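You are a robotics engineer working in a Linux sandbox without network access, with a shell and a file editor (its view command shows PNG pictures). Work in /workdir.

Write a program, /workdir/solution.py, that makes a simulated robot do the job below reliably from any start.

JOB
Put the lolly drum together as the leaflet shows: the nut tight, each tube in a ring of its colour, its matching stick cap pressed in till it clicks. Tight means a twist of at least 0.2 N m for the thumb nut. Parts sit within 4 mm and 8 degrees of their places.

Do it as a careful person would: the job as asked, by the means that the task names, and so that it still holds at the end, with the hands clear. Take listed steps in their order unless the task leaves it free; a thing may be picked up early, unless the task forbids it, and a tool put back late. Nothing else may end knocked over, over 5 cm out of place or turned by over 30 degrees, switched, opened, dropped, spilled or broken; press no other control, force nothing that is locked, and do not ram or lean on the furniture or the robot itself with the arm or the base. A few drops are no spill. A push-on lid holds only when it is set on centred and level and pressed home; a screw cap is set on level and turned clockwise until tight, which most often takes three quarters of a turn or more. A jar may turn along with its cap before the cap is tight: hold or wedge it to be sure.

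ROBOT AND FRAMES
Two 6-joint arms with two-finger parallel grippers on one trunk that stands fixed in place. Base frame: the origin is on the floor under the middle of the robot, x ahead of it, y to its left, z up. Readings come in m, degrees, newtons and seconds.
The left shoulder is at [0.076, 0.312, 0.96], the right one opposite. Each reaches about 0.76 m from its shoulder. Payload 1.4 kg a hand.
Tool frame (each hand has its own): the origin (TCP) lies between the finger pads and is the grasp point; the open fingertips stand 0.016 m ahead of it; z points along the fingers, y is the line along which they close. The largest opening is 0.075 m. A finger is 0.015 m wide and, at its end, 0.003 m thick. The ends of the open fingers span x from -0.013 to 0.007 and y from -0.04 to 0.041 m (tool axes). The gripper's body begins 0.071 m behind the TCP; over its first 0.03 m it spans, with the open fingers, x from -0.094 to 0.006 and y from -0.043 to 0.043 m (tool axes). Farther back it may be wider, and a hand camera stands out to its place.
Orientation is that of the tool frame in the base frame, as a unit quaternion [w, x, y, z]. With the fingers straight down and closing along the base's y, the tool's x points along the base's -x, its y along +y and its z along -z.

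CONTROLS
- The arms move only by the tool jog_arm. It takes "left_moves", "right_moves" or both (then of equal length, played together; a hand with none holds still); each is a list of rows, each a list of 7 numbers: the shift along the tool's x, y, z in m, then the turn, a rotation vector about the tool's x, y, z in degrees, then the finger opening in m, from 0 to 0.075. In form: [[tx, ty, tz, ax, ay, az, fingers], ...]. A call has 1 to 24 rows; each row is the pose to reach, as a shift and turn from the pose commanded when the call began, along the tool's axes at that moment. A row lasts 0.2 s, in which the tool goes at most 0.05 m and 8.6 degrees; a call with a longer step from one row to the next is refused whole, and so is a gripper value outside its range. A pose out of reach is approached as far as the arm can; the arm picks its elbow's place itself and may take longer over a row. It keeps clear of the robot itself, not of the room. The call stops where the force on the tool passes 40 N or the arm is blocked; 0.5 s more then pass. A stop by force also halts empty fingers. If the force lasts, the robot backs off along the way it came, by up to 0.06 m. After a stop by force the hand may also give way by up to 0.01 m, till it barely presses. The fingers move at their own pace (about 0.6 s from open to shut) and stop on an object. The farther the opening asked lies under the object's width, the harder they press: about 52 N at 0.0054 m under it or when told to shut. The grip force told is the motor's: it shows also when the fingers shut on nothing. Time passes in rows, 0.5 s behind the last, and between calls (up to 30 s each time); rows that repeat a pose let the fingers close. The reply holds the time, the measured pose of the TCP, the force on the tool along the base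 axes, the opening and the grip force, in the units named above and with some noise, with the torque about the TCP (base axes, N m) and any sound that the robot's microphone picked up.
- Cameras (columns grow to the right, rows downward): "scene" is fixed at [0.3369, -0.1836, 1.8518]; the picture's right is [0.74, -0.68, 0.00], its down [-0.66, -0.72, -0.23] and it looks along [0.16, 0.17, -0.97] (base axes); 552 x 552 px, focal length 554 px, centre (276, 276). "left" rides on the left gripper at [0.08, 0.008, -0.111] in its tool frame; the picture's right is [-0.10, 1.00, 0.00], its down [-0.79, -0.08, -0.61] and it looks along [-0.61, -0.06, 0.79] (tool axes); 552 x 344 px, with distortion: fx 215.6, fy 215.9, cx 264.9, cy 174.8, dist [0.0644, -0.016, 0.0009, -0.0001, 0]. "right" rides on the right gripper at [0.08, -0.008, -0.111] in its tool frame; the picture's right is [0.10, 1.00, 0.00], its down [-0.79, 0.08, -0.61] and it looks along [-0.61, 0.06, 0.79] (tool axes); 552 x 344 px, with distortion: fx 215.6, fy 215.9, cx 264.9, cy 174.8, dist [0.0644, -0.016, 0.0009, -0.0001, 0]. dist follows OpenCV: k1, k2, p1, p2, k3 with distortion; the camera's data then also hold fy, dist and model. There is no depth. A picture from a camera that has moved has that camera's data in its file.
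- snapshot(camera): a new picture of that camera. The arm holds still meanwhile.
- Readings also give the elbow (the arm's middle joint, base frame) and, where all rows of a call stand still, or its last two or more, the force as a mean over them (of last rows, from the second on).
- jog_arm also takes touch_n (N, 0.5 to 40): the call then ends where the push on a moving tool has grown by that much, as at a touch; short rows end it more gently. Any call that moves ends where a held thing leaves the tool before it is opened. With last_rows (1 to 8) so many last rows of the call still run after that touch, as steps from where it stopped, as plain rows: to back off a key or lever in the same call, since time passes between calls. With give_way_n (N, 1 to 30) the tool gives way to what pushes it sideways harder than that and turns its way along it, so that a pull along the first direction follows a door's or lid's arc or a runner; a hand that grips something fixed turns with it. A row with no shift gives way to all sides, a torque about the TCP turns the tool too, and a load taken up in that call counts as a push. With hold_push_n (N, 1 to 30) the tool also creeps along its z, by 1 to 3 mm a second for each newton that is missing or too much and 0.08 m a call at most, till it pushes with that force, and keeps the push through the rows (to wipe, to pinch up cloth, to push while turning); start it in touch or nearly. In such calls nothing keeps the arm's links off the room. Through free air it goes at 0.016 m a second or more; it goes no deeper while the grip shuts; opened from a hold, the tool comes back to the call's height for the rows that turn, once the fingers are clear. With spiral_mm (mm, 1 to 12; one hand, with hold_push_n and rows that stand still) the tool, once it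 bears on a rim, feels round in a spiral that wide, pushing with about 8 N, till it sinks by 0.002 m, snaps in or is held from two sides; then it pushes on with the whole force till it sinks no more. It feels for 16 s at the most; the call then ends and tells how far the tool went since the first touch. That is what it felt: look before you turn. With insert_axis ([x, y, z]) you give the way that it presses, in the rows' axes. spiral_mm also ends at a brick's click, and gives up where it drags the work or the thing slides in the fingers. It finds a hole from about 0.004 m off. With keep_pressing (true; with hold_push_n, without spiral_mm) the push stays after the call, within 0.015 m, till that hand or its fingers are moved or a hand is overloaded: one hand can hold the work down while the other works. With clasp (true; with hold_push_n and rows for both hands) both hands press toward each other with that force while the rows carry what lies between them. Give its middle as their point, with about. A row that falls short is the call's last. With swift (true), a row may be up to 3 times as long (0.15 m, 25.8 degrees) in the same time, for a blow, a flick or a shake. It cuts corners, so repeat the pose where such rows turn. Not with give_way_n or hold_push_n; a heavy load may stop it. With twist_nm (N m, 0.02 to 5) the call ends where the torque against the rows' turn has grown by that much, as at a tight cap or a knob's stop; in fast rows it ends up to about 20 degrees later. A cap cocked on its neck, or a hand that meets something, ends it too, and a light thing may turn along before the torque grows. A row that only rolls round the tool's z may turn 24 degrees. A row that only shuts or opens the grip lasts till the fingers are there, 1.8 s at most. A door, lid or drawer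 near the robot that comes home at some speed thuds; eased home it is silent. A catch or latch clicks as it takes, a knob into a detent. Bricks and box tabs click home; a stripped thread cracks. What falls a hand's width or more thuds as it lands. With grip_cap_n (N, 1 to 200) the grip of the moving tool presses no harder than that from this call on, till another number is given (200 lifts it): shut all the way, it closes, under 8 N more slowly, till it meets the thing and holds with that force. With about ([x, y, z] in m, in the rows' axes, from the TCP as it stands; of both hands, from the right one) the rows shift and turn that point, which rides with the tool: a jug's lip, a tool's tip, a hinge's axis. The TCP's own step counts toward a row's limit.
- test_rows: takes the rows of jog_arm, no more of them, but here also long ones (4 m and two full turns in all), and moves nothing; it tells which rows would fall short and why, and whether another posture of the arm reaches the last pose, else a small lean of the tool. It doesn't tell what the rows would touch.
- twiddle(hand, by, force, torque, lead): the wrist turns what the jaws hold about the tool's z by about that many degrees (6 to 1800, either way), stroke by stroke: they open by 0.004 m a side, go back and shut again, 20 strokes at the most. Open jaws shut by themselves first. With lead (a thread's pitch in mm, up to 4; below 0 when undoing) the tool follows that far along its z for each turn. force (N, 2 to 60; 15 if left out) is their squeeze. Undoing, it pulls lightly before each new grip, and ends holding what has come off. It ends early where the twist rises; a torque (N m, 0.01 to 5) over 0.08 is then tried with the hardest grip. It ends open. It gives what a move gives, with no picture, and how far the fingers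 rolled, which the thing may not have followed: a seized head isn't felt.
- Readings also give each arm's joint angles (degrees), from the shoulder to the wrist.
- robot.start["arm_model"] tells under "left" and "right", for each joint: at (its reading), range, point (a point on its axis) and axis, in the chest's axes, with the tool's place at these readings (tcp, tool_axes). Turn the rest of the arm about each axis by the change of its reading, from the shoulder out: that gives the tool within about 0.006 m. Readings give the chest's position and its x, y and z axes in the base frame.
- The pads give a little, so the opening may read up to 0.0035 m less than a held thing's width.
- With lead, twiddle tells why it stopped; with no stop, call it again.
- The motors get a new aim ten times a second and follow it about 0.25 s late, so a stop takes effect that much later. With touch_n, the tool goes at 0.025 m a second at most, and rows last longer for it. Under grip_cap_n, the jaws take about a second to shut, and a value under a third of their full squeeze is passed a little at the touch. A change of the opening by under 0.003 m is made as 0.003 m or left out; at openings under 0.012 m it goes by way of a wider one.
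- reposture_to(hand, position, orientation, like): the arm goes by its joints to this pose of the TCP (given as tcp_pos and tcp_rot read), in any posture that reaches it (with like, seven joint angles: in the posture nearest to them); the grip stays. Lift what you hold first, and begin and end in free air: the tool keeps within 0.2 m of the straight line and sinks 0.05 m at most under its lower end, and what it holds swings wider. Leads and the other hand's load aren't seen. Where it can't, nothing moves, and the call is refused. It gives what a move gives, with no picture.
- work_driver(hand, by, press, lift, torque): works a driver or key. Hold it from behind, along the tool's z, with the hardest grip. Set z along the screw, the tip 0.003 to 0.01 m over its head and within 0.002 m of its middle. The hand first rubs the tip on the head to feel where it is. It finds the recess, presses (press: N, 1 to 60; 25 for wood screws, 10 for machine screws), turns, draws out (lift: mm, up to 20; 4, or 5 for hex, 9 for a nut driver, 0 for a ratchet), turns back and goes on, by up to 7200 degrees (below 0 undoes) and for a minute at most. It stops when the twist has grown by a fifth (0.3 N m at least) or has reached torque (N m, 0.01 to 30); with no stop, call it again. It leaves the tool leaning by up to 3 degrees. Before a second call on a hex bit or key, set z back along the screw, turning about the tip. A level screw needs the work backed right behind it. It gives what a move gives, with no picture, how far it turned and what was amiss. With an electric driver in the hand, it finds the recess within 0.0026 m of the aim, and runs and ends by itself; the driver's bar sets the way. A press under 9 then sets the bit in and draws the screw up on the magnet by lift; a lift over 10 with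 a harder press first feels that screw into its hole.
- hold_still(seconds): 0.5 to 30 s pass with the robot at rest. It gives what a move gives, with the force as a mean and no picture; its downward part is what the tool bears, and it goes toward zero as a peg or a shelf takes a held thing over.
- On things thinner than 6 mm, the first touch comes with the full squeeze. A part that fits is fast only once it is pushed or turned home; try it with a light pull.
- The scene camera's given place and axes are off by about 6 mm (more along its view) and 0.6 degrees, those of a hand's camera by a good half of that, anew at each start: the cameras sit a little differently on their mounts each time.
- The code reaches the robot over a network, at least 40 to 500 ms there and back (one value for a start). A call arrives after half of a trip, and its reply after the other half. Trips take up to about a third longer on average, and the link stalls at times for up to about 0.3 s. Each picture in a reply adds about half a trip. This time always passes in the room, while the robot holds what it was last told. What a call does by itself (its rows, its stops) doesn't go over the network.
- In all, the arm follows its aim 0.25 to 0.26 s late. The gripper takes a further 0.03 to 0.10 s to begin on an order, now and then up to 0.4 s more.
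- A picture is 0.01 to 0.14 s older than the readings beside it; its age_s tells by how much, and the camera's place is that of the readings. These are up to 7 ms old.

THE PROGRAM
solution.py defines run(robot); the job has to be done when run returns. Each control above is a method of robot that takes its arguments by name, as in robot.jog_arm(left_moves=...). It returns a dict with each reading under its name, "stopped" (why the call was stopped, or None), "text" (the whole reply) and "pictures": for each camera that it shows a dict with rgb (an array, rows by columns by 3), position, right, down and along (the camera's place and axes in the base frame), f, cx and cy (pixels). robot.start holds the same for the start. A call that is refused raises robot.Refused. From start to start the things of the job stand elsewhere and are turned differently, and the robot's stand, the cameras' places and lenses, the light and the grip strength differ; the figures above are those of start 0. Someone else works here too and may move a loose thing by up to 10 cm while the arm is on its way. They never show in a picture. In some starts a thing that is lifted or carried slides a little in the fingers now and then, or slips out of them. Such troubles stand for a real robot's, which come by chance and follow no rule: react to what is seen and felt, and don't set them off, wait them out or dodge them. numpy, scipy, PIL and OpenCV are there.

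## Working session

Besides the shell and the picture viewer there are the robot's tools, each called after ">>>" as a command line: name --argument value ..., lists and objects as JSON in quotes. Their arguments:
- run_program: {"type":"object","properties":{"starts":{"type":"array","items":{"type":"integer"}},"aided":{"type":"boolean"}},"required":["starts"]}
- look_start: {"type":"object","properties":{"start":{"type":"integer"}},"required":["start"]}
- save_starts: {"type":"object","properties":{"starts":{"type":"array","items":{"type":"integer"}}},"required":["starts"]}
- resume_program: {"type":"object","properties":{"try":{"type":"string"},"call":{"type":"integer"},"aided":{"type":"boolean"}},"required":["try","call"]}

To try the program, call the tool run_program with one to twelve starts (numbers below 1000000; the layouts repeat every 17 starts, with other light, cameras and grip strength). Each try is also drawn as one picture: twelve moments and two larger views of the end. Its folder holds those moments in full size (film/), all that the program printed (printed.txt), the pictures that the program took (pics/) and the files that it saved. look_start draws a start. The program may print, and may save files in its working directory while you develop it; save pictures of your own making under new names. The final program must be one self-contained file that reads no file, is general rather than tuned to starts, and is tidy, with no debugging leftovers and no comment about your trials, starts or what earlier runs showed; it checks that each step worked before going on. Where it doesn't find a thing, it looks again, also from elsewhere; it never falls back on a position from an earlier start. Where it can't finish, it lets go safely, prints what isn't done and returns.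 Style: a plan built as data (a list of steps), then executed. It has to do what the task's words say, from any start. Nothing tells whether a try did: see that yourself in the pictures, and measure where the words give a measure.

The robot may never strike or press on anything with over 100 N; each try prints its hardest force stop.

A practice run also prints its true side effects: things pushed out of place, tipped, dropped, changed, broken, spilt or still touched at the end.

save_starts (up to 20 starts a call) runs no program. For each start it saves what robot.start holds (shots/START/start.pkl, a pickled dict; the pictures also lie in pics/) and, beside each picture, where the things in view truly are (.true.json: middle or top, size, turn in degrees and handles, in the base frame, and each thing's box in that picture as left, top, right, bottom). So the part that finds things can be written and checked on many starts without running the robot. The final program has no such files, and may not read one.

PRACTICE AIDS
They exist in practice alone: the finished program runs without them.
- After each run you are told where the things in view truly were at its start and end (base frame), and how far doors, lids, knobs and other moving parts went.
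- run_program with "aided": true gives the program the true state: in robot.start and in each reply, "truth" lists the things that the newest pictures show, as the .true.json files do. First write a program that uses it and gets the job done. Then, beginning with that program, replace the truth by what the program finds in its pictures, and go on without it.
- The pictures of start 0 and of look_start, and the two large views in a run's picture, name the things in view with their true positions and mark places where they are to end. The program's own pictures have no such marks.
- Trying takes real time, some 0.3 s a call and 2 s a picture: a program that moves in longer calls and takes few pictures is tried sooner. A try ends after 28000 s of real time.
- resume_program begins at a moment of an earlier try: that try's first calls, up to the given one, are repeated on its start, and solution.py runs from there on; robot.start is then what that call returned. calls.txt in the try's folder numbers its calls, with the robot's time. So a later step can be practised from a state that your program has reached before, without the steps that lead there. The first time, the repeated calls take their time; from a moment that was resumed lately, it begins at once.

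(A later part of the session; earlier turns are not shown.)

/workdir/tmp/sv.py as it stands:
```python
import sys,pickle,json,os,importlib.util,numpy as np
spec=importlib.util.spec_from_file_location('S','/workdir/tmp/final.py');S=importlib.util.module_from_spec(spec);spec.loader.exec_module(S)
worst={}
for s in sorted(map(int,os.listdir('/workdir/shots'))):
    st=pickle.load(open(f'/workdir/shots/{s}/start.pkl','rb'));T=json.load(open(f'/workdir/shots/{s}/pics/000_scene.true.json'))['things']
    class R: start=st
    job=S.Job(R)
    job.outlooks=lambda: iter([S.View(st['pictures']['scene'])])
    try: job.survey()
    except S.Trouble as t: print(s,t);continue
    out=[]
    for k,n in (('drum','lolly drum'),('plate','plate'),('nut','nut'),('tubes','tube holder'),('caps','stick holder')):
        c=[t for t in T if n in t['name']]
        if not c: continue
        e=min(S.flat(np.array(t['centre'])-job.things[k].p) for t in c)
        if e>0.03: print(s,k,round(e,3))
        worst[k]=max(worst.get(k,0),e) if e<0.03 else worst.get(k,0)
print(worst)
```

View /workdir/tmp/a.png

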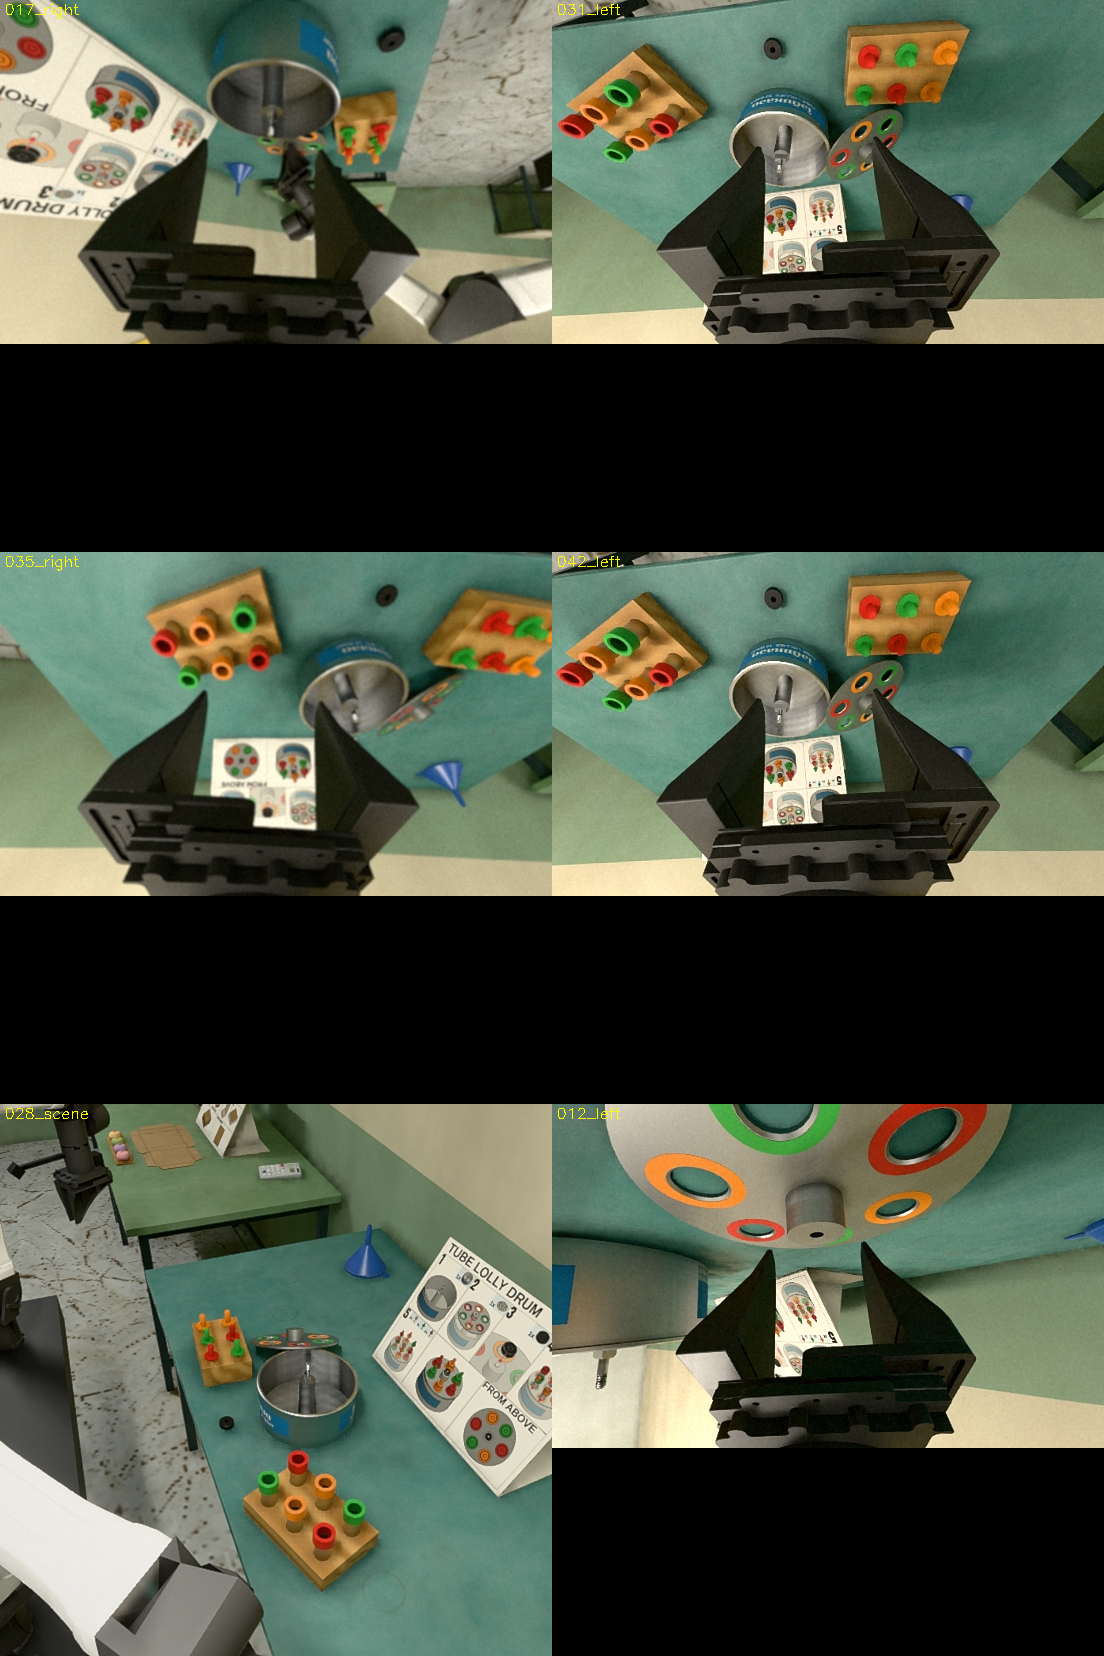

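```bash
cd /workdir && cat dev/head.py dev/a_geo.py dev/b_vis.py dev/b_fit.py
```

```text
"""Put the lolly drum together: plate on the post, nut tight, tubes in their rings, stick caps clicked in.

Things are found from above in the scene camera's picture, then measured closely by fitting their outlines in the hand
cameras' pictures. The arms' readings are only roughly true, so each part is lined up with its seat in one picture.
PLAN, at the end of the file, lists the steps.
"""
from contextlib import suppress

import cv2
import numpy as np
from scipy.spatial.transform import Rotation

UP = np.array([0.0, 0.0, 1.0])


# ---------------------------------------------------------------- geometry

def rot(vector):
    return Rotation.from_rotvec(vector).as_matrix()


def rotvec(matrix):
    return Rotation.from_matrix(matrix).as_rotvec()


def rot_z(degrees):
    return rot(UP * np.radians(degrees))


def level(heading):
    """The horizontal unit vector of a heading in degrees."""
    return np.array([np.cos(np.radians(heading)), np.sin(np.radians(heading)), 0.0])


def bearing(vector):
    return np.degrees(np.arctan2(vector[1], vector[0]))


def cross(a, b):
    return np.array([a[1] * b[2] - a[2] * b[1], a[2] * b[0] - a[0] * b[2], a[0] * b[1] - a[1] * b[0]])


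def between(a, b):
    """The smallest rotation that takes unit vector a to b."""
    axis = cross(a, b)
    return rot(axis * np.arctan2(np.linalg.norm(axis), a @ b) / max(np.linalg.norm(axis), 1e-12))


def attitude(heading, tilt):
    """Tool orientation: fingers close level and lean from straight down by tilt toward the heading."""
    return rot_z(heading) @ rot([0, -np.radians(tilt), 0]) @ np.diag([-1.0, 1.0, -1.0])


def wrap(angle, period=360.0):
    return (angle + period / 2) % period - period / 2


def flat(vector):
    return float(np.hypot(vector[0], vector[1]))


def ramp(x, zero, one):
    return np.clip((x - zero) / (one - zero), 0.0, 1.0)


class Trouble(Exception):
    """A step did not work out."""


# ---------------------------------------------------------------- pictures

COLOURS = ('red', 'green', 'orange')
TABLE_TINT, TABLE_BRIGHTNESS = np.array([0.76, 1.18, 1.06]), 0.52


class View:
    """A picture with its camera, and maps of how much each pixel looks like each paint."""

    def __init__(self, picture):
        u, _, vt = np.linalg.svd(np.column_stack([picture['right'], picture['down'], picture['along']]))
        self.R, self.p = u @ vt, np.array(picture['position'], float)
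        self.f = np.array([picture['f'], picture.get('fy', picture['f'])])
        self.c = np.array([picture['cx'], picture['cy']]) - 0.5
        self.dist = np.array(picture.get('dist', np.zeros(5)), float)
        rgb = np.asarray(picture['rgb'], np.float32) / 255
        self.size = np.array(rgb.shape[1::-1])
        self.hidden = np.zeros(rgb.shape[:2], np.float32)
        hue, sat, val = cv2.split(cv2.cvtColor(cv2.blur(rgb, (5, 5)), cv2.COLOR_RGB2HSV))
        table = (hue > 135) & (hue < 200) & (sat > 0.25) & (val > 0.15) & (rgb[..., 1] > 0.1)
        if table.mean() > 0.02:
            tint = np.median(rgb[table] / rgb[table].mean(1, keepdims=True), 0)
            gain = np.clip(TABLE_BRIGHTNESS / np.median(val[table]), 1.0, 2.2)
            rgb = rgb * (gain * np.clip((TABLE_TINT / tint) ** 0.7, 0.85, 1.18)).astype(np.float32)
        self.rgb = rgb
        hue, sat, val = cv2.split(cv2.cvtColor(cv2.GaussianBlur(rgb, (0, 0), 0.7), cv2.COLOR_RGB2HSV))
        hue = (hue + 60) % 360 - 60
        lit = ramp(sat * val, 0.08, 0.2)
        self.maps = {
            'red': lit * ramp(sat, 0.25, 0.6) * ramp(hue, 22, 8) * ramp(hue, -35, -20),
            'orange': lit * ramp(sat, 0.25, 0.6) * ramp(hue, 8, 18) * ramp(hue, 46, 26),
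            'green': lit * ramp(sat, 0.2, 0.5) * ramp(hue, 70, 100) * ramp(hue, 165, 145),
            'blue': lit * ramp(sat, 0.45, 0.7) * ramp(hue, 185, 197) * ramp(hue, 235, 220),
            'dark': ramp(val, 0.36, 0.14) * (1 - ramp(sat * val, 0.08, 0.16)),
            'steel': ramp(sat, 0.4, 0.15) * ramp(val, 0.15, 0.3),
            'table': ramp(sat, 0.15, 0.3) * ramp(hue, 145, 160) * ramp(hue, 200, 188),
            'bright': val}
        self.maps['pure orange'] = self.maps['orange'] * (0.3 + 1.4 * sat ** 2)
        self.maps['painted'] = np.max([self.maps[colour] for colour in COLOURS], 0)

    def distort(self, xy):
        k1, k2, p1, p2, k3 = self.dist
        x, y = xy[..., 0], xy[..., 1]
        r2 = np.minimum(x * x + y * y, 3.5)
        k = 1 + r2 * (k1 + r2 * (k2 + r2 * k3))
        return np.stack([x * k + 2 * p1 * x * y + p2 * (r2 + 2 * x * x),
                         y * k + p1 * (r2 + 2 * y * y) + 2 * p2 * x * y], -1)

    def project(self, points):
        q = (points - self.p) @ self.R
        return self.distort(q[..., :2] / np.maximum(q[..., 2:], 1e-3)) * self.f + self.c

    def rays(self, pixels):
        want = (pixels - self.c) / self.f
        xy = want.copy()
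        for _ in range(6):
            xy += want - self.distort(xy)
        return np.concatenate([xy, np.ones_like(xy[..., :1])], -1) @ self.R.T

    def shows(self, pixels, margin=3):
        inside = np.all((pixels > margin) & (pixels < self.size - 1 - margin), -1)
        return inside & (self.sample(self.hidden, pixels) < 0.5)

    @staticmethod
    def sample(image, pixels):
        xy = np.clip(pixels, -1e4, 1e4).astype(np.float32)
        values = cv2.remap(image, xy.reshape(len(xy), -1, 2), None, cv2.INTER_LINEAR, borderMode=cv2.BORDER_REPLICATE)
        return values.reshape(xy.shape[:-1] + image.shape[2:])

    def paint(self, name, points):
        return self.sample(self.maps[name], self.project(points))
class Body:
    """Upright cylinders (x, y, radius, foot, top, paint) that move as one."""

    def __init__(self, pieces, p, R=np.eye(3)):
        self.pieces, self.p, self.R = pieces, np.array(p, float), R
        self.seen, self.support = 0, 0.0

    def at(self, local):
        return self.p + np.asarray(local) @ self.R.T

    def moved(self, shift):
        return Body(self.pieces, self.p + shift, self.R)

    def turned(self, turn, pivot=0.0):
        """The body, turned about the point of its axis at the height of pivot."""
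        return Body(self.pieces, self.at(pivot * UP) - turn @ self.R @ (pivot * UP), turn @ self.R)

    @property
    def yaw(self):
        return np.degrees(np.arctan2(self.R[1, 0], self.R[0, 0]))

    @property
    def tilt(self):
        return np.degrees(np.arccos(min(self.R[2, 2], 1.0)))

    def depths(self, origin, rays):
        """How far along each ray each piece is met (inf where it is missed)."""
        x, y, r, z0, z1 = np.array([piece[:5] for piece in self.pieces]).T
        o, d = (origin - self.p) @ self.R, rays @ self.R
        dx, dy, dz = (d[:, k:k + 1] for k in range(3))
        ox, oy, dz = o[0] - x, o[1] - y, dz + 1e-12
        a, b = dx * dx + dy * dy + 1e-12, ox * dx + oy * dy
        square = b * b - a * (ox * ox + oy * oy - r * r)
        root = np.sqrt(np.maximum(square, 0))
        ta, tb = (z0 - o[2]) / dz, (z1 - o[2]) / dz
        near = np.maximum((-b - root) / a, np.minimum(ta, tb))
        far = np.minimum((-b + root) / a, np.maximum(ta, tb))
        return np.where((square > 0) & (near <= far) & (near > 0), near, np.inf)

    def outline(self, view, others=(), spacing=2.5):
        """Visible edge points: body coordinates, picture normals, paints inside and outside."""
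        eye = (view.p - self.p) @ self.R
        points, tangents, outward, owner = [], [], [], []
        for k, (x, y, r, z0, z1, paint) in enumerate(self.pieces):
            if paint == 'blind':
                continue
            step = spacing * np.linalg.norm(eye - (x, y, z1)) / view.f[0]
            a = np.linspace(0, 2 * np.pi, int(np.clip(2 * np.pi * r / step, 12, 160)), endpoint=False)
            radial = np.stack([np.cos(a), np.sin(a), 0 * a], -1)
            for z in ([z1] if z1 - z0 < 5e-4 else [z0, z1]):
                points.append((x, y, z) + r * radial)
                tangents.append(np.cross(UP, radial))
                outward.append(radial)
                owner.append(np.full(len(a), k))
            gap = np.hypot(eye[0] - x, eye[1] - y)
            count = int(min((z1 - z0) * gap / np.linalg.norm(eye - (x, y, z1)) / step, 30))
            if count and gap > r:
                z = z0 + (np.arange(count) + 0.5) * (z1 - z0) / count
                for sign in (-1, 1):
                    a = np.arctan2(eye[1] - y, eye[0] - x) + sign * np.arccos(r / gap)
                    side = np.array([np.cos(a), np.sin(a), 0])
                    points.append((x, y, 0) + r * side + np.outer(z, UP))
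                    tangents.append(np.tile(UP, (count, 1)))
                    outward.append(np.tile(side, (count, 1)))
                    owner.append(np.full(count, k))
        points, tangents, outward, owner = map(np.concatenate, (points, tangents, outward, owner))
        pixels = view.project(self.at(points))
        depth = (self.at(points) - view.p) @ view.R[:, 2]
        along = view.project(self.at(points + 1e-4 * tangents)) - pixels
        normals = along[:, ::-1] * (1, -1) / (np.linalg.norm(along, axis=1, keepdims=True) + 1e-9)
        away = view.project(self.at(points + 1e-4 * outward)) - pixels
        normals *= np.where(np.sum(normals * away, 1, keepdims=True) < 0, -1, 1)
        bodies = [self, *others]
        paints = np.array([piece[5] for body in bodies for piece in body.pieces] + ['none'])

        def met(offset):
            rays = view.rays(pixels + offset * normals)
            table = np.hstack([body.depths(view.p, rays) for body in bodies] + [np.full((len(rays), 1), 99.0)])
            return table.argmin(1), table.min(1)
        (inner, _), (outer, outer_depth) = met(-0.6), met(0.6)
        keep = view.shows(pixels) & (depth > 0.02) & (inner == owner) & (outer != owner)
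        keep &= (outer_depth > depth - 0.004) & (paints[inner] != paints[outer])
        self.owner = owner[keep]  #DEV
        return points[keep], normals[keep], paints[inner][keep], paints[outer][keep]


def contrast(view, pixels, inner, outer):
    """For pixels across edges: a value that falls where the expected edge is, and whether there is one."""
    out = np.zeros(pixels.shape[:2], np.float32)
    known = np.zeros(len(pixels), bool)
    cues = [(inner == 'bore', 'bright', -2)]
    cues += [(side == paint.split()[-1], paint, sign) for side, sign in ((inner, 1), (outer, -1))
             for paint in ('red', 'green', 'pure orange', 'dark')]
    cues += [(inner == 'shiny', 'bright', 2), (outer == 'shiny', 'bright', -2)]
    for pick, paint, sign in cues:
        pick = pick & ~known
        if pick.any():
            out[pick] = sign * view.sample(view.maps[paint], pixels[pick])
            known |= pick
    return out, known


def find_edges(view, pixels, normals, inner, outer, reach):
    """Where the edge truly lies along each normal (pixels), and how plain it is."""
    steps = np.arange(-reach - 3, reach + 3.1, 0.5)
    path = pixels[:, None] + steps[:, None] * normals[:, None]
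    rgb = view.sample(view.rgb, path)
    value, known = contrast(view, path, inner, outer)
    change = 3.2 * np.linalg.norm(rgb[:, 4:-8] - rgb[:, 8:-4], axis=2)
    fall = value[:, 3:-9] - value[:, 9:-3]
    response = np.where(known[:, None], np.maximum(fall, 0) * np.sqrt(np.minimum(change, 1.5) + 0.1), change)
    offsets = steps[6:-6]
    response *= view.sample(view.hidden, path[:, 6:-6]) < 0.5
    best = np.argmax(np.minimum(response, 0.3 + 0.2 * response) * (1 - 0.3 * (offsets / reach) ** 2), 1)
    rows = np.arange(len(pixels))
    window = rgb[rows[:, None], best[:, None] + np.arange(1, 12)]
    way = window[:, 0] - window[:, -1]
    slope = np.maximum(np.einsum('nkc,nc->nk', window[:, :-2] - window[:, 2:], way), 0) ** 2 + 1e-15
    return offsets[best] + slope @ np.arange(-2, 2.1, 0.5) / slope.sum(1), ramp(response[rows, best], 0.05, 0.25)


def shift_onto(view, body, others, reach):
    """Slide the body across the picture to where its outline matches best."""
    points, normals, inner, outer = body.outline(view, others, spacing=5)
    if len(points) < 8:
        return
    pixels = view.project(body.at(points))
    line = np.arange(-reach, reach + 1, 2.0)
    shifts = np.stack(np.meshgrid(line, line), -1).reshape(-1, 2)
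    a, b = ((pixels + s * normals)[:, None] + shifts for s in (-2.5, 2.5))
    (inside, known), (outside, _) = contrast(view, a, inner, outer), contrast(view, b, inner, outer)
    change = 1.6 * np.linalg.norm(view.sample(view.rgb, a) - view.sample(view.rgb, b), axis=2)
    score = np.where(known[:, None], np.clip(inside - outside, -0.3, 0.6), np.minimum(change, 0.3))
    score = np.mean(score * view.shows(b), 0)
    best = shifts[np.argmax(score * (1 - 0.15 * np.sum(shifts ** 2, 1) / reach ** 2))]
    middle = body.at(points.mean(0))
    ray = view.rays(view.project(middle) + best)
    body.p = body.p + view.p + ray * np.linalg.norm(middle - view.p) / np.linalg.norm(ray) - middle


def fit(view, body, others=(), slide=0, reaches=(6, 4, 2.5, 2), shift=(0.02, 0.02, 0.02), turn=(5, 5, 10), pivot=0.0):
    """The body, moved to match the picture.

    Its axis at the height of pivot may be off by shift (m), and the body by turn (degrees); both are given for the
    level line of sight, the level line across it and the upright. Slide and reaches (pixels) say how far to search.
    """
    pivot = pivot * UP
    p0, R0, body = body.at(pivot), body.R, body.moved(0.0)
    axes = np.kron(np.eye(2), rot_z(bearing(p0 - view.p)))
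    prior = axes @ np.diag(1 / np.array([*shift, *np.radians(turn)]) ** 2) @ axes.T
    if slide:
        shift_onto(view, body, others, slide)
    for reach in reaches:
        points, normals, inner, outer = body.outline(view, others)
        if len(points) < 8:
            return body
        pixels = view.project(body.at(points))
        offset, weight = find_edges(view, pixels, normals, inner, outer, reach)
        target = np.sum(pixels * normals, 1) + offset
        for scale in (reach, reach / 2, reach / 3):
            world, centre = body.at(points), body.at(pivot)
            across = np.sum(view.project(world) * normals, 1)
            slope = np.stack([np.sum(view.project(world + e) * normals, 1) - across for e in 1e-5 * np.eye(3)], 1) / 1e-5
            J = np.hstack([slope, np.cross(world - centre, slope)])
            miss = target - across
            w = weight / (1 + (miss / scale) ** 2) ** 2 / 1.5 ** 2
            drift = np.concatenate([centre - p0, rotvec(body.R @ R0.T)])
            step = np.linalg.solve(J.T @ (J * w[:, None]) + prior, J.T @ (w * miss) - prior @ drift)
            body.R = rot(step[3:]) @ body.R
            body.p = centre + step[:3] - body.R @ pivot
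        miss = miss - J @ step
    good = (weight > 0.3) & (np.abs(miss) < 1.0)
    body.seen, body.support = int(good.sum()), good.mean()
    body.dbg = (points, normals, inner, outer, target, weight, miss)  #DEV
    body.spread = np.sqrt(np.diag(np.linalg.inv(J.T @ (J * w[:, None]) + prior)))  #DEV
    return body


def locate(view, guesses, others=(), least=0.5, slide=0, **options):
    """Where a thing stands: the first guess is fitted, and if that matches poorly, all are, searching wider."""
    found = fit(view, guesses[0], others, slide=slide, **options)
    if found.support < least + 0.15:
        wider = {**options, 'slide': max(slide, 24), 'reaches': (10, 8, 6, 4, 2.5, 2)}
        found = max([found] + [fit(view, guess, others, **wider) for guess in guesses], key=lambda body: body.support)
    if found.support < least or found.seen < 10:
        raise Trouble('a thing does not show where it was expected')
    return found
```

```bash
cd /workdir && cat dev/b_parts.py dev/z_dev.py; cat dev/x_exp.py; ls tmp
```

```text
# ---------------------------------------------------------------- parts (origin: middle of the foot)

TABLE, WHOLE_TABLE = 0.72, ((0.37, 0.80), (-0.45, 0.50))
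DRUM_RADIUS, RIM, STUD_TOP = 0.0974, 0.0923, 0.134
PLATE_TOP, HUB_TOP = 0.004, 0.028
TUBE_LENGTH, COLLAR = 0.092, 0.0714
CAP_LENGTH, FLANGE, PLUG = 0.083, 0.0563, 0.046
NUT_HEIGHT = 0.016
SKIN = 1e-4
MIDDLE = np.zeros(3)

RINGS = [(0.066 * level(60 * k), COLOURS[k % 3]) for k in range(6)]
TUBE_SLOTS = [np.array([(k % 3 - 1) * 0.064, (0.5 - k // 3) * 0.064, 0.008]) for k in range(6)]
CAP_SLOTS = [np.array([(k % 3 - 1) * 0.054, (0.5 - k // 3) * 0.056, 0.010]) for k in range(6)]

DRUM = [(0, 0, DRUM_RADIUS, RIM - 0.003, RIM, 'shiny'), (0, 0, 0.0908, RIM, RIM + SKIN, 'inside'),
        (0, 0, 0.0032, 0.121, STUD_TOP, 'stud')]
PLATE = [(0, 0, 0.097, PLATE_TOP - SKIN, PLATE_TOP, 'steel'), (0, 0, 0.019, PLATE_TOP, HUB_TOP, 'hub'),
         (0, 0, 0.0043, HUB_TOP, HUB_TOP + SKIN, 'bore')]
PLATE += [(*spot[:2], radius, PLATE_TOP, PLATE_TOP + k * SKIN, paint) for spot, colour in RINGS
          for k, radius, paint in ((1, 0.0235, colour), (2, 0.0153, 'hole'))]
NUT = [(0, 0, 0.0148, 0.007, NUT_HEIGHT, 'dark'), (0, 0, 0.0084, 0, 0.007, 'dark'),
       (0, 0, 0.0148, NUT_HEIGHT, NUT_HEIGHT + SKIN, 'sheen'), (0, 0, 0.0038, NUT_HEIGHT, NUT_HEIGHT + 2 * SKIN, 'bore')]


def tube(colour, foot=MIDDLE, sunk=0.0):
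    """A tube's pieces, without the length that is sunk in a hole."""
    x, y, z = foot
    pieces = [(x, y, 0.017, z + COLLAR, z + TUBE_LENGTH, colour), (x, y, 0.013, z + max(sunk, 0.004), z + COLLAR, 'steel tube'),
              (x, y, 0.01015, z + TUBE_LENGTH, z + TUBE_LENGTH + SKIN, 'bore')]
    return pieces if sunk else pieces + [(x, y, 0.0095, z, z + 0.004, 'steel tube')]


def cap(colour, foot=MIDDLE, sunk=0.0):
    """A cap's pieces, without the length that is sunk in a hole."""
    x, y, z = foot
    pieces = [(x, y, 0.0153, z + FLANGE - 0.003, z + FLANGE, colour), (x, y, 0.0062, z + FLANGE, z + CAP_LENGTH - 0.0022, colour),
              (x, y, 0.004, z + CAP_LENGTH - 0.0022, z + CAP_LENGTH, colour)]
    stem = [(x, y, 0.0086, z + PLUG, z + FLANGE - 0.003, colour), (x, y, 0.0027, z + max(sunk, 0.0008), z + PLUG, colour)]
    return pieces if sunk > 0.04 else pieces + stem


def circle(middle, radius, count=24):
    return np.asarray(middle) + radius * np.array([level(a) for a in np.arange(count) * 360 / count])


def colour_at(view, middle, radius):
    """The paint of a level ring."""
    return max(COLOURS, key=lambda colour: view.paint(colour, circle(middle, radius)).mean())


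def label_yaw(view, drum):
    """The drum's yaw from its two blue labels, whose middles lie across the key of the post."""
    turns = np.arange(-180, 180, 0.25)
    ring = circle((0, 0, 0), 1.0, len(turns)) @ rot_z(-180).T
    pixels = view.project(drum.at(0.093 * ring[:, None] + np.outer(np.arange(0.032, 0.069, 0.003), UP)))
    shown = view.shows(pixels) & (ring @ ((view.p - drum.p) @ drum.R) > 0.123)[:, None]
    blue = np.sum(view.sample(view.maps['blue'], pixels) * shown, 1) / np.maximum(shown.sum(1), 1)
    evidence = (shown.sum(1) > 4) * (blue - 0.35)
    yaws = np.arange(-90, 90, 0.25)
    scores = (np.abs(wrap(turns - yaws[:, None] - 90, 180)) < 60) @ evidence
    if scores.max() < 8:
        raise Trouble("the drum's label does not show")
    return drum.yaw + yaws[scores.argmax()]


# Things are found from above by circles (paint, middle, radius, weight) at one height.
DRUM_MARKS = [('steel', MIDDLE, 0.094, 0.5), ('steel', MIDDLE, 0.06, 0.5), ('table', MIDDLE, 0.08, -1), ('steel', MIDDLE, 0.108, -0.5),
              ('painted', MIDDLE, 0.066, -1), ('bright', MIDDLE, 0.094, 1), ('bright', MIDDLE, 0.102, -1)]
NUT_MARKS = [('table', MIDDLE, 0.024, 1), ('table', MIDDLE, 0.008, -1), ('painted', MIDDLE, 0.008, -1),
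             ('bright', MIDDLE, 0.024, 1), ('bright', MIDDLE, 0.009, -1)]
RACK_MARKS = [('steel', MIDDLE, 0.05, -0.35), ('steel', MIDDLE, 0.02, -0.35)]
RING_MARK = ((0.0195, 1), (0.006, -0.5), (0.031, -0.5))
TUBE_MARK = ((0.0135, 1), (0.003, -0.33), (0.025, -0.67))
CAP_MARK = ((0.011, 0.5), (0.003, 0.5), (0.023, -1))


def marks(spots, mark):
    return [(paint, spot, radius, weight / len(spots)) for spot, paint in spots for radius, weight in mark]


def search(view, marks, height, taken, yaws, zone, cell=0.002):
    """The best place on the table for a pattern, outside the circles taken: middle, yaw and score."""
    border = int(0.12 / cell)
    x, y = np.meshgrid(*(np.arange(low - border * cell, high + border * cell, cell) for low, high in zone), indexing='ij')
    pixels = view.project(np.stack([x, y, np.full_like(x, TABLE + height)], -1))
    shown, rings = view.shows(pixels), {}
    for paint, radius in {(mark[0], mark[2]) for mark in marks}:
        span = np.arange(-int(radius / cell) - 2, int(radius / cell) + 3)
        kernel = ramp(np.abs(np.hypot(*np.meshgrid(span, span)) - radius / cell), 1.5, 0.5)
        rings[paint, radius] = cv2.filter2D(view.sample(view.maps[paint], pixels) * shown, -1, kernel / kernel.sum())
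    x, y = x[border:-border, border:-border], y[border:-border, border:-border]
    barred = sum((np.hypot(x - p[0], y - p[1]) < radius for p, radius in taken), np.zeros(x.shape, np.float32))
    best = (None, 0.0, -np.inf)
    for yaw in yaws:
        score = -9 * barred
        for paint, middle, radius, weight in marks:
            i, j = border + np.rint(rot_z(yaw) @ middle / cell).astype(int)[:2]
            score += weight * rings[paint, radius][i:i + x.shape[0], j:j + x.shape[1]]
        if score.max() > best[2]:
            best = (np.array([x.flat[score.argmax()], y.flat[score.argmax()], TABLE]), yaw, score.max())
    return best
import pickle as _pk
np.set_printoptions(precision=1, suppress=True, linewidth=220)
_N = [0, 0, 0]
_PICS = []
def mm(v): return (np.asarray(v) * 1e3).round(1)
def note(*a):
    with open('log.txt', 'a') as f: print('[%d %ds]' % (_N[0], _N[2]), *a, file=f)
class Spy:
    def __init__(s, robot): s.r = robot; s.start = robot.start; s.Refused = robot.Refused; s.truth = robot.start.get('truth')
    def __getattr__(s, name):
        def call(**kw):
            _N[0] += 1; r = getattr(s.r, name)(**kw)
            _N[2] = r.get('t', _N[2])
            if r.get('truth'): s.truth = r['truth']
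            if r.get('stopped'): note('STOP', r['stopped'])
            extra = {k: v for k, v in r.items() if not k.startswith(('left', 'right', 'chest', 'pictures', 'text', 'truth', 'stopped')) and k != 't' and v and 'stops so far' not in k and 'joints allow' not in k}
            extra.update({k: v for k, v in r.items() if k.startswith(('left ', 'right ')) and 'joints allow' not in k})
            if extra: note('EXTRA', extra)
            if name == 'snapshot': _PICS.append(r['pictures'][kw['camera']])
            return r
        return call
    def true(s, name):
        return [(t['centre'], t['yaw'], t['tilt']) for t in s.truth or [] if name in t['name']]
    def near(s, body):
        if not s.truth: return ''
        name = {'dark': 'nut'}.get(body.pieces[0][5], body.pieces[0][5] + (' lolly tube' if body.pieces[0][2] > .016 else ' stick'))
        L = s.true(name)
        if not L: return ''
        c, _, tilt = min(L, key=lambda t: flat(np.array(t[0]) - body.p)); P = s.true('plate')
        if not P: return ('T', mm(c).tolist(), tilt)
        d = np.array(c) - P[0][0]
        if name != 'nut': d = min((d - rot_z(P[0][1]) @ r for r, _ in RINGS), key=flat)
        return 'T %s tilt %s' % (mm(d), tilt)
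_fit = fit
def fit(view, body, others=(), **kw):
    out = _fit(view, body, others, **kw)
    _N[1] += 1
    _pk.dump(dict(pic=_PICS[-1], p=view.p.copy(), R=view.R.copy(), hidden=view.hidden > 0.5, body=(body.pieces, body.p.copy(), body.R.copy()), out=(out.p.copy(), out.R.copy()),
                  others=[(o.pieces, o.p.copy(), o.R.copy()) for o in others], kw=kw), open('fit_%03d_%03d.pkl' % (_N[1], _N[0]), 'wb'))
    note('fit', _N[1], body.pieces[0][5], len(body.pieces), 'seen', out.seen, 'sup %.2f' % out.support, 'moved', mm(out.p - body.p), 'turn', np.degrees(rotvec(out.R @ body.R.T)))
    return out

def save_state(job, tag):
    arms = (job.left, job.right); robot = job.robot
    job.robot = job.left.robot = job.right.robot = None
    keep = [a.reply for a in arms]
    for a in arms: a.reply = {k: v for k, v in a.reply.items() if k not in ('pictures', 'truth')}
    def pack(o):
        if isinstance(o, Body): return ('B', o.pieces, o.p, o.R)
        if isinstance(o, Arm): return ('A', o.side, pack(o.__dict__))
        if isinstance(o, dict): return {k: pack(v) for k, v in o.items()}
        if isinstance(o, list): return [pack(v) for v in o]
        return o
    _pk.dump((pack(job.__dict__), list(_N)), open('state_%s.pkl' % tag, 'wb'))
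    job.robot = job.left.robot = job.right.robot = robot
    note('STATE', tag)
def load_state(robot, path):
    def un(o):
        if isinstance(o, tuple) and o and isinstance(o[0], str) and o[0] == 'B': return Body(*o[1:])
        if isinstance(o, tuple) and o and isinstance(o[0], str) and o[0] == 'A':
            a = Arm.__new__(Arm); a.weight = 0.0; a.__dict__.update(un(o[2])); a.robot = robot; return a
        if isinstance(o, dict): return {k: un(v) for k, v in o.items()}
        if isinstance(o, list): return [un(v) for v in o]
        return o
    d, n = _pk.load(open(path, 'rb')); _N[:] = n
    job = Job.__new__(Job); job.__dict__.update(un(d)); job.robot = robot
    return job
def _where():
    import sys, traceback
    return '>'.join(f.name for f in traceback.extract_tb(sys.exc_info()[2])[1:])
NOSCENE = False
def trick(job, arm, name): pass
def dev_start(job): return job, 0
NOSCENE = False
def trick(job, arm, name): pass
def dev_start(job): return job, 0
a.png
b.png
bench.py
bench_base.pkl
bench_t1.pkl
c.png
c1.py
c2.py
c3.py
c4.py
c5.py
c6.py
c7.py
crop.py
d.png
dev_030.py
e1.py
e2.py
e3.py
ed.py
f1.py
f2.py
f3.py
final.py
g1.py
g2.py
g3.py
g4.py
g5.py
g6.py
g7.py
g8.py
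k1.py
kin.py
lg.sh
lib.py
lint.py
mont.py
nb.py
nut.sh
nz.py
pm.py
pm2.py
r1.py
r2.py
s1.py
show.py
show2.py
sum.py
sv2.py
sv3.py
sv4.py
sv5.py
t.py
top0.png
top4.png
top8.png
v1.py
v2.py
v3.py
```

```bash
cd /workdir && grep -H -iE "slipped|slid " runs/*/printed.txt | cut -c1-170; ls runs | cut -d_ -f1 | sort | uniq -c | tr '\n' ' '
```

```text
runs/020_start16/printed.txt:Trying to put the plate on the post: a part has slipped out of the left hand.
runs/020_start25/printed.txt:Trying to put tube 3 in a ring of its colour: the part has slid in the fingers.
runs/020_start28/printed.txt:Trying to put tube 4 in a ring of its colour: a part has slipped out of the right hand.
runs/020_start28/printed.txt:Trying to put tube 5 in a ring of its colour: a part has slipped out of the right hand.
runs/020_start31/printed.txt:Trying to put tube 2 in a ring of its colour: a part has slipped out of the right hand.
runs/020_start31/printed.txt:Trying to put tube 2 in a ring of its colour: the part has slid in the fingers.
runs/020_start31/printed.txt:Trying to put tube 2 in a ring of its colour: the part has slid in the fingers.
runs/020_start31/printed.txt:Trying to put tube 2 in a ring of its colour: the part has slid in the fingers.
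runs/035_start200/printed.txt:Trying to put tube 5 in a ring of its colour: a part has slipped out of the right hand.
runs/035_start202/printed.txt:Trying to put the plate on the post: a part has slipped out of the left hand.
runs/035_start205/printed.txt:Trying to put tube 6 in a ring of its colour: a part has slipped out of the right hand.
runs/035_start206/printed.txt:Trying to put tube 2 in a ring of its colour: a part has slipped out of the right hand.
runs/036_start83/printed.txt:Trying to put the plate on the post: a part has slipped out of the left hand.
runs/037_start214/printed.txt:Trying to put tube 6 in a ring of its colour: a part has slipped out of the right hand.
runs/037_start215/printed.txt:Trying to put the plate on the post: a part has slipped out of the left hand.
runs/037_start216/printed.txt:Trying to put tube 6 in a ring of its colour: a part has slipped out of the right hand.
runs/042_start227/printed.txt:Trying to put tube 6 in a ring of its colour: a part has slipped out of the right hand.
runs/042_start229/printed.txt:Trying to put the plate on the post: a part has slipped out of the left hand.
runs/042_start232/printed.txt:Trying to put the plate on the post: a part has slipped out of the left hand.
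      1 002       1 003       1 004       3 005       1 006       1 007       1 008       1 011       1 012       1 013       1 014       3 015       4 016       1 017       8 018      10 019      12 020       1 021      12 022       6 023       4 024      12 025      12 026       3 027       9 028      12 029       1 030       1 031       1 032       1 033       8 034      12 035       6 036      12 037       6 039       8 040       5 041      12 042 
```

```bash
cd /workdir && for r in 035_start200 035_start202 035_start205 035_start206 036_start83 037_start214 037_start215 037_start216 042_start227 042_start229 042_start232; do echo "== $r: $(grep -m1 -B6 hold_still runs/$r/calls.txt | awk '{printf "%s:%s:%s  ", $1,$2,substr($4,1,4)}')"; done; grep -h -B8 "slipped" runs/020_start28/log.txt runs/020_start31/log.txt runs/020_start16/log.txt 2>/dev/null | grep -v " fit " | cut -c1-200
```

```text
== 035_start200: 330:516.2:jog_  331:517.1:jog_  332:518.1:jog_  333:519.1:jog_  334:520.0:jog_  335:522.2:jog_  336:523.3:hold  
== 035_start202: 13:28.9:jog_  14:30.3:jog_  15:31.7:jog_  16:33.1:jog_  17:35.0:jog_  18:37.8:jog_  19:39.3:hold  
== 035_start205: 341:546.5:snap  342:548.2:jog_  343:548.2:snap  344:550.1:jog_  345:551.0:jog_  346:552.9:jog_  347:554.0:hold  
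== 035_start206: 261:426.8:snap  262:428.5:jog_  263:428.6:snap  264:430.4:jog_  265:431.9:jog_  266:434.2:jog_  267:435.2:hold  
== 036_start83: 9:19.6:jog_  10:19.7:snap  11:21.6:jog_  12:23.2:jog_  13:25.4:jog_  14:25.6:snap  15:26.8:hold  
== 037_start214: 347:598.5:snap  348:600.5:jog_  349:601.6:jog_  350:602.8:jog_  351:604.4:jog_  352:606.5:jog_  353:607.7:hold  
== 037_start215: 7:16.2:snap  8:18.2:jog_  9:18.3:snap  10:20.1:jog_  11:21.6:jog_  12:23.7:jog_  13:24.7:hold  
== 037_start216: 384:590.8:snap  385:592.5:jog_  386:592.6:snap  387:594.5:jog_  388:596.0:jog_  389:597.6:jog_  390:598.6:hold  
== 042_start227: 328:583.8:snap  329:585.7:jog_  330:585.9:snap  331:587.9:jog_  332:589.5:jog_  333:591.9:jog_  334:593.1:hold  
== 042_start229: 9:18.7:snap  10:20.6:jog_  11:22.1:jog_  12:23.9:jog_  13:24.0:snap  14:27.7:jog_  15:28.8:hold  
== 042_start232: 9:19.2:snap  10:21.1:jog_  11:22.6:jog_  12:24.5:jog_  13:24.6:snap  14:27.4:jog_  15:28.5:hold  
[303 505s] STATE 8
[303 505s] ===== 9 set_tube 0.0
[303 505s] choose right [488.  -62.1 841.9] [26. 22. 18.] lack 5.0 ahead 29
[303 505s] choose right [ 554.4 -160.8  820.2] [20. 38. 18.] lack 0.0 ahead 16
[309 515s] shut [-0.7 -0.6 -0.6] 0.0317 [-4.6 -1.5  1.8]
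[310 518s] STOP stopped in row 8 (right hand): the held thing left the tool; the commanded pose is now the measured one
[310 518s] TROUBLE a part has slipped out of the right hand @ set_tube>bring>fetch>lift>move>follow>send
--
[344 574s] STATE 9
[344 574s] ===== 10 set_tube 0.0
[344 574s] choose right [416.1  26.9 839.6] [33. 43. 22.] lack 7.1 ahead 43
[344 574s] choose right [ 596.4 -282.8  820.1] [23. -6. 22.] lack 0.0 ahead 2
[350 584s] shut [-1.6 -0.6 -2. ] 0.032 [-4.1  0.2  1.3]
[351 586s] STOP stopped in row 6 (right hand): the held thing left the tool; the commanded pose is now the measured one
[351 586s] TROUBLE a part has slipped out of the right hand @ set_tube>bring>fetch>lift>move>follow>send
--
[266 435s] STATE 6
[266 435s] ===== 7 set_tube 0.0
[266 435s] choose right [533.4  22.9 836.5] [50. 34. 36.] lack 9.3 ahead 34
[266 435s] choose right [ 470.8 -116.7  815.4] [36. 24. 36.] lack 0.0 ahead 24
[274 450s] shut [ 2.1 -0.4  1.3] 0.0326 [0.5 0.  0.3]
[275 452s] STOP stopped in row 6 (right hand): the held thing left the tool; the commanded pose is now the measured one
[275 452s] TROUBLE a part has slipped out of the right hand @ set_tube>bring>fetch>lift>move>follow>send
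--
[5 11s] choose left [648. 330. 744.] [ 42. -35.  38.] lack 0.0 ahead 3
[12 24s] shut [ 0.6 -0.2  1.4] 0.037 [-3.7 -0.1 -0.5]
[15 29s] STOP stopped in row 8 (left hand): the held thing left the tool; the commanded pose is now the measured one
[15 29s] EXTRA {'heard': 'thud'}
[15 29s] TROUBLE a part has slipped out of the left hand @ fit_plate>travel>move>follow>send
```

```bash
cd /workdir && cat tmp/lib.py tmp/ed.py; cat runs/042_start229/pics/031_left.json | head -30; cat tmp/sv.py 2>/dev/null | head -40; cat dev/x_nut.py; cat tmp/sum.py
```

```text
import sys,pickle,json,os,time;sys.path[:0]=['/workdir/dev','/workdir/tmp']
from dbg import draw,mont,calib
for f in ('a_geo','b_vis','b_fit','b_parts','c_arm'):
    if os.path.exists(f'/workdir/dev/{f}.py'): exec(compile(open(f'/workdir/dev/{f}.py').read(),f,'exec'))
def shots():
    for s in sorted(map(int,os.listdir('/workdir/shots'))):
        yield s,pickle.load(open(f'/workdir/shots/{s}/start.pkl','rb')),json.load(open(f'/workdir/shots/{s}/pics/000_scene.true.json'))['things']
def sub(path, old, new):
    path=path if path.startswith('/') else '/workdir/dev/'+path
    s=open(path).read(); assert s.count(old)==1,(path,old,s.count(old)); open(path,'w').write(s.replace(old,new))
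def between(path, a, b, new):
    """replace from the start of a up to (not including) b"""
    path=path if path.startswith('/') else '/workdir/dev/'+path
    s=open(path).read(); assert s.count(a)==1,(a,s.count(a)); i=s.index(a); j=s.index(b,i); open(path,'w').write(s[:i]+new+s[j:])
{"position": [0.3114, 0.1504, 1.1266], "right": [0.1042, 0.994, -0.0321], "down": [0.6904, -0.0491, 0.7218], "along": [0.7159, -0.0973, -0.6914], "f": 215.6, "cx": 264.9, "cy": 174.8, "fy": 215.9, "dist": [0.0644, -0.016, 0.0009, -0.0001, 0], "model": "radial", "age_s": 0.033}def dev_start(job):
    del PLAN[5:]
    def start(job):
        arm = job.left
        k = (0, 0.005, -0.005)[int(job.robot.start['right_tcp_pos'][0] * 1e4) % 3]
        if arm.load is not None and not job.aside:
            ray = arm.load.p - np.array([0.08, 0.008, -0.111]); ray /= np.linalg.norm(ray)
            arm.load = arm.load.moved(k * ray); note('TRICK', k)
        Job.start_nut(job)
    PLAN[4] = ('nut', start)
    job.finish = lambda: None
    return job, 0
def save_state(job, tag): pass
import sys,glob,re,numpy as np
def vec(s): return np.array([float(x) for x in s.split()])
for d in sorted(glob.glob(f'/workdir/runs/{sys.argv[1]}_start*'),key=lambda d:int(d.split('start')[1])):
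    try: L=open(d+'/log.txt').read().split('\n')
    except: continue
    step='';ev=[];snap=[];f=None;sits=[];tsits=[];hand=[];tw=[];n=0;weak=[];land=0;gap=None
    how=''
    for l in L:
        m=re.search(r'\] how (\w)',l)
        if m: how=m[1]
        if 'from side' in l: ev.append(l[1:l.find(' ')]+':'+re.sub(' +',' ',l.split('] ',1)[1]))
        c=l[1:l.find(' ')]
        m=re.search(r'===== (\d+) (\S+)',l)
        if m: step=m[1]
        if 'TROUBLE' in l: ev.append(f'{c}/s{step}:'+l.split('TROUBLE ')[1][:26]+'@'+l.split('@ ')[-1][-44:])
        if 'STOP' in l: ev.append(f'{c}/s{step}:STOP '+re.sub(r'stopped in row|; the comm.*|\(|\)| hand|the ','',l.split('STOP ')[1])[:34])
        m=re.search(r'pressed (\d+) (\d+)',l)
        if m: f=m[1]+'/'+m[2];n+=1
        if 'FAR' in l or 'halted' in l and 'left tool' in (ev or [''])[-1]: ev.append(re.sub(' +',' ',l.split('] ',1)[1])[:34])
        if 'cap sits' in l: snap.append(str(f));sits.append(vec(re.search(r'sits \[([^\]]*)',l)[1])[2])
        if 'tube sits' in l: tsits.append(vec(re.search(r'sits \[([^\]]*)',l)[1])[2])
        if 'EXTRA' in l and 'snap' not in l: ev.append(f'{c}/s{step}:'+l.split('EXTRA ')[1][:40])
        m=re.search(r'in hand \[([^\]]*)\] (\S+)',l)
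        if m and np.linalg.norm(vec(m[1]))>4.5 and (not hand or hand[-1][0]!=step): hand.append((step,c,m[1].split(),m[2]))
        m=re.search(r'stroke (\d+).*\[([^\]]*)\]$',l)
        if m: tw.append((int(m[1]),vec(m[2])[2]))
        m=re.search(r'nut gap \[([^\]]*)',l)
        if m: gap=vec(m[1])[2]
        land+='landed' in l
    print('##',d.split('start')[1],'snaps',sum('snap' in l for l in L),'F',','.join(snap),'cap',*sits,'| tube',*tsits,'| landings',land,'| strokes',tw[-1][0]+1 if tw else 0,'tw',*[int(t[1]) for t in tw[-4:]],'gap',gap)
    if ev: print('    ',' ; '.join(ev))
    if hand: print('     slid',*[f"s{h[0]}@{h[1]}({','.join(h[2])};{h[3]})" for h in hand])
```

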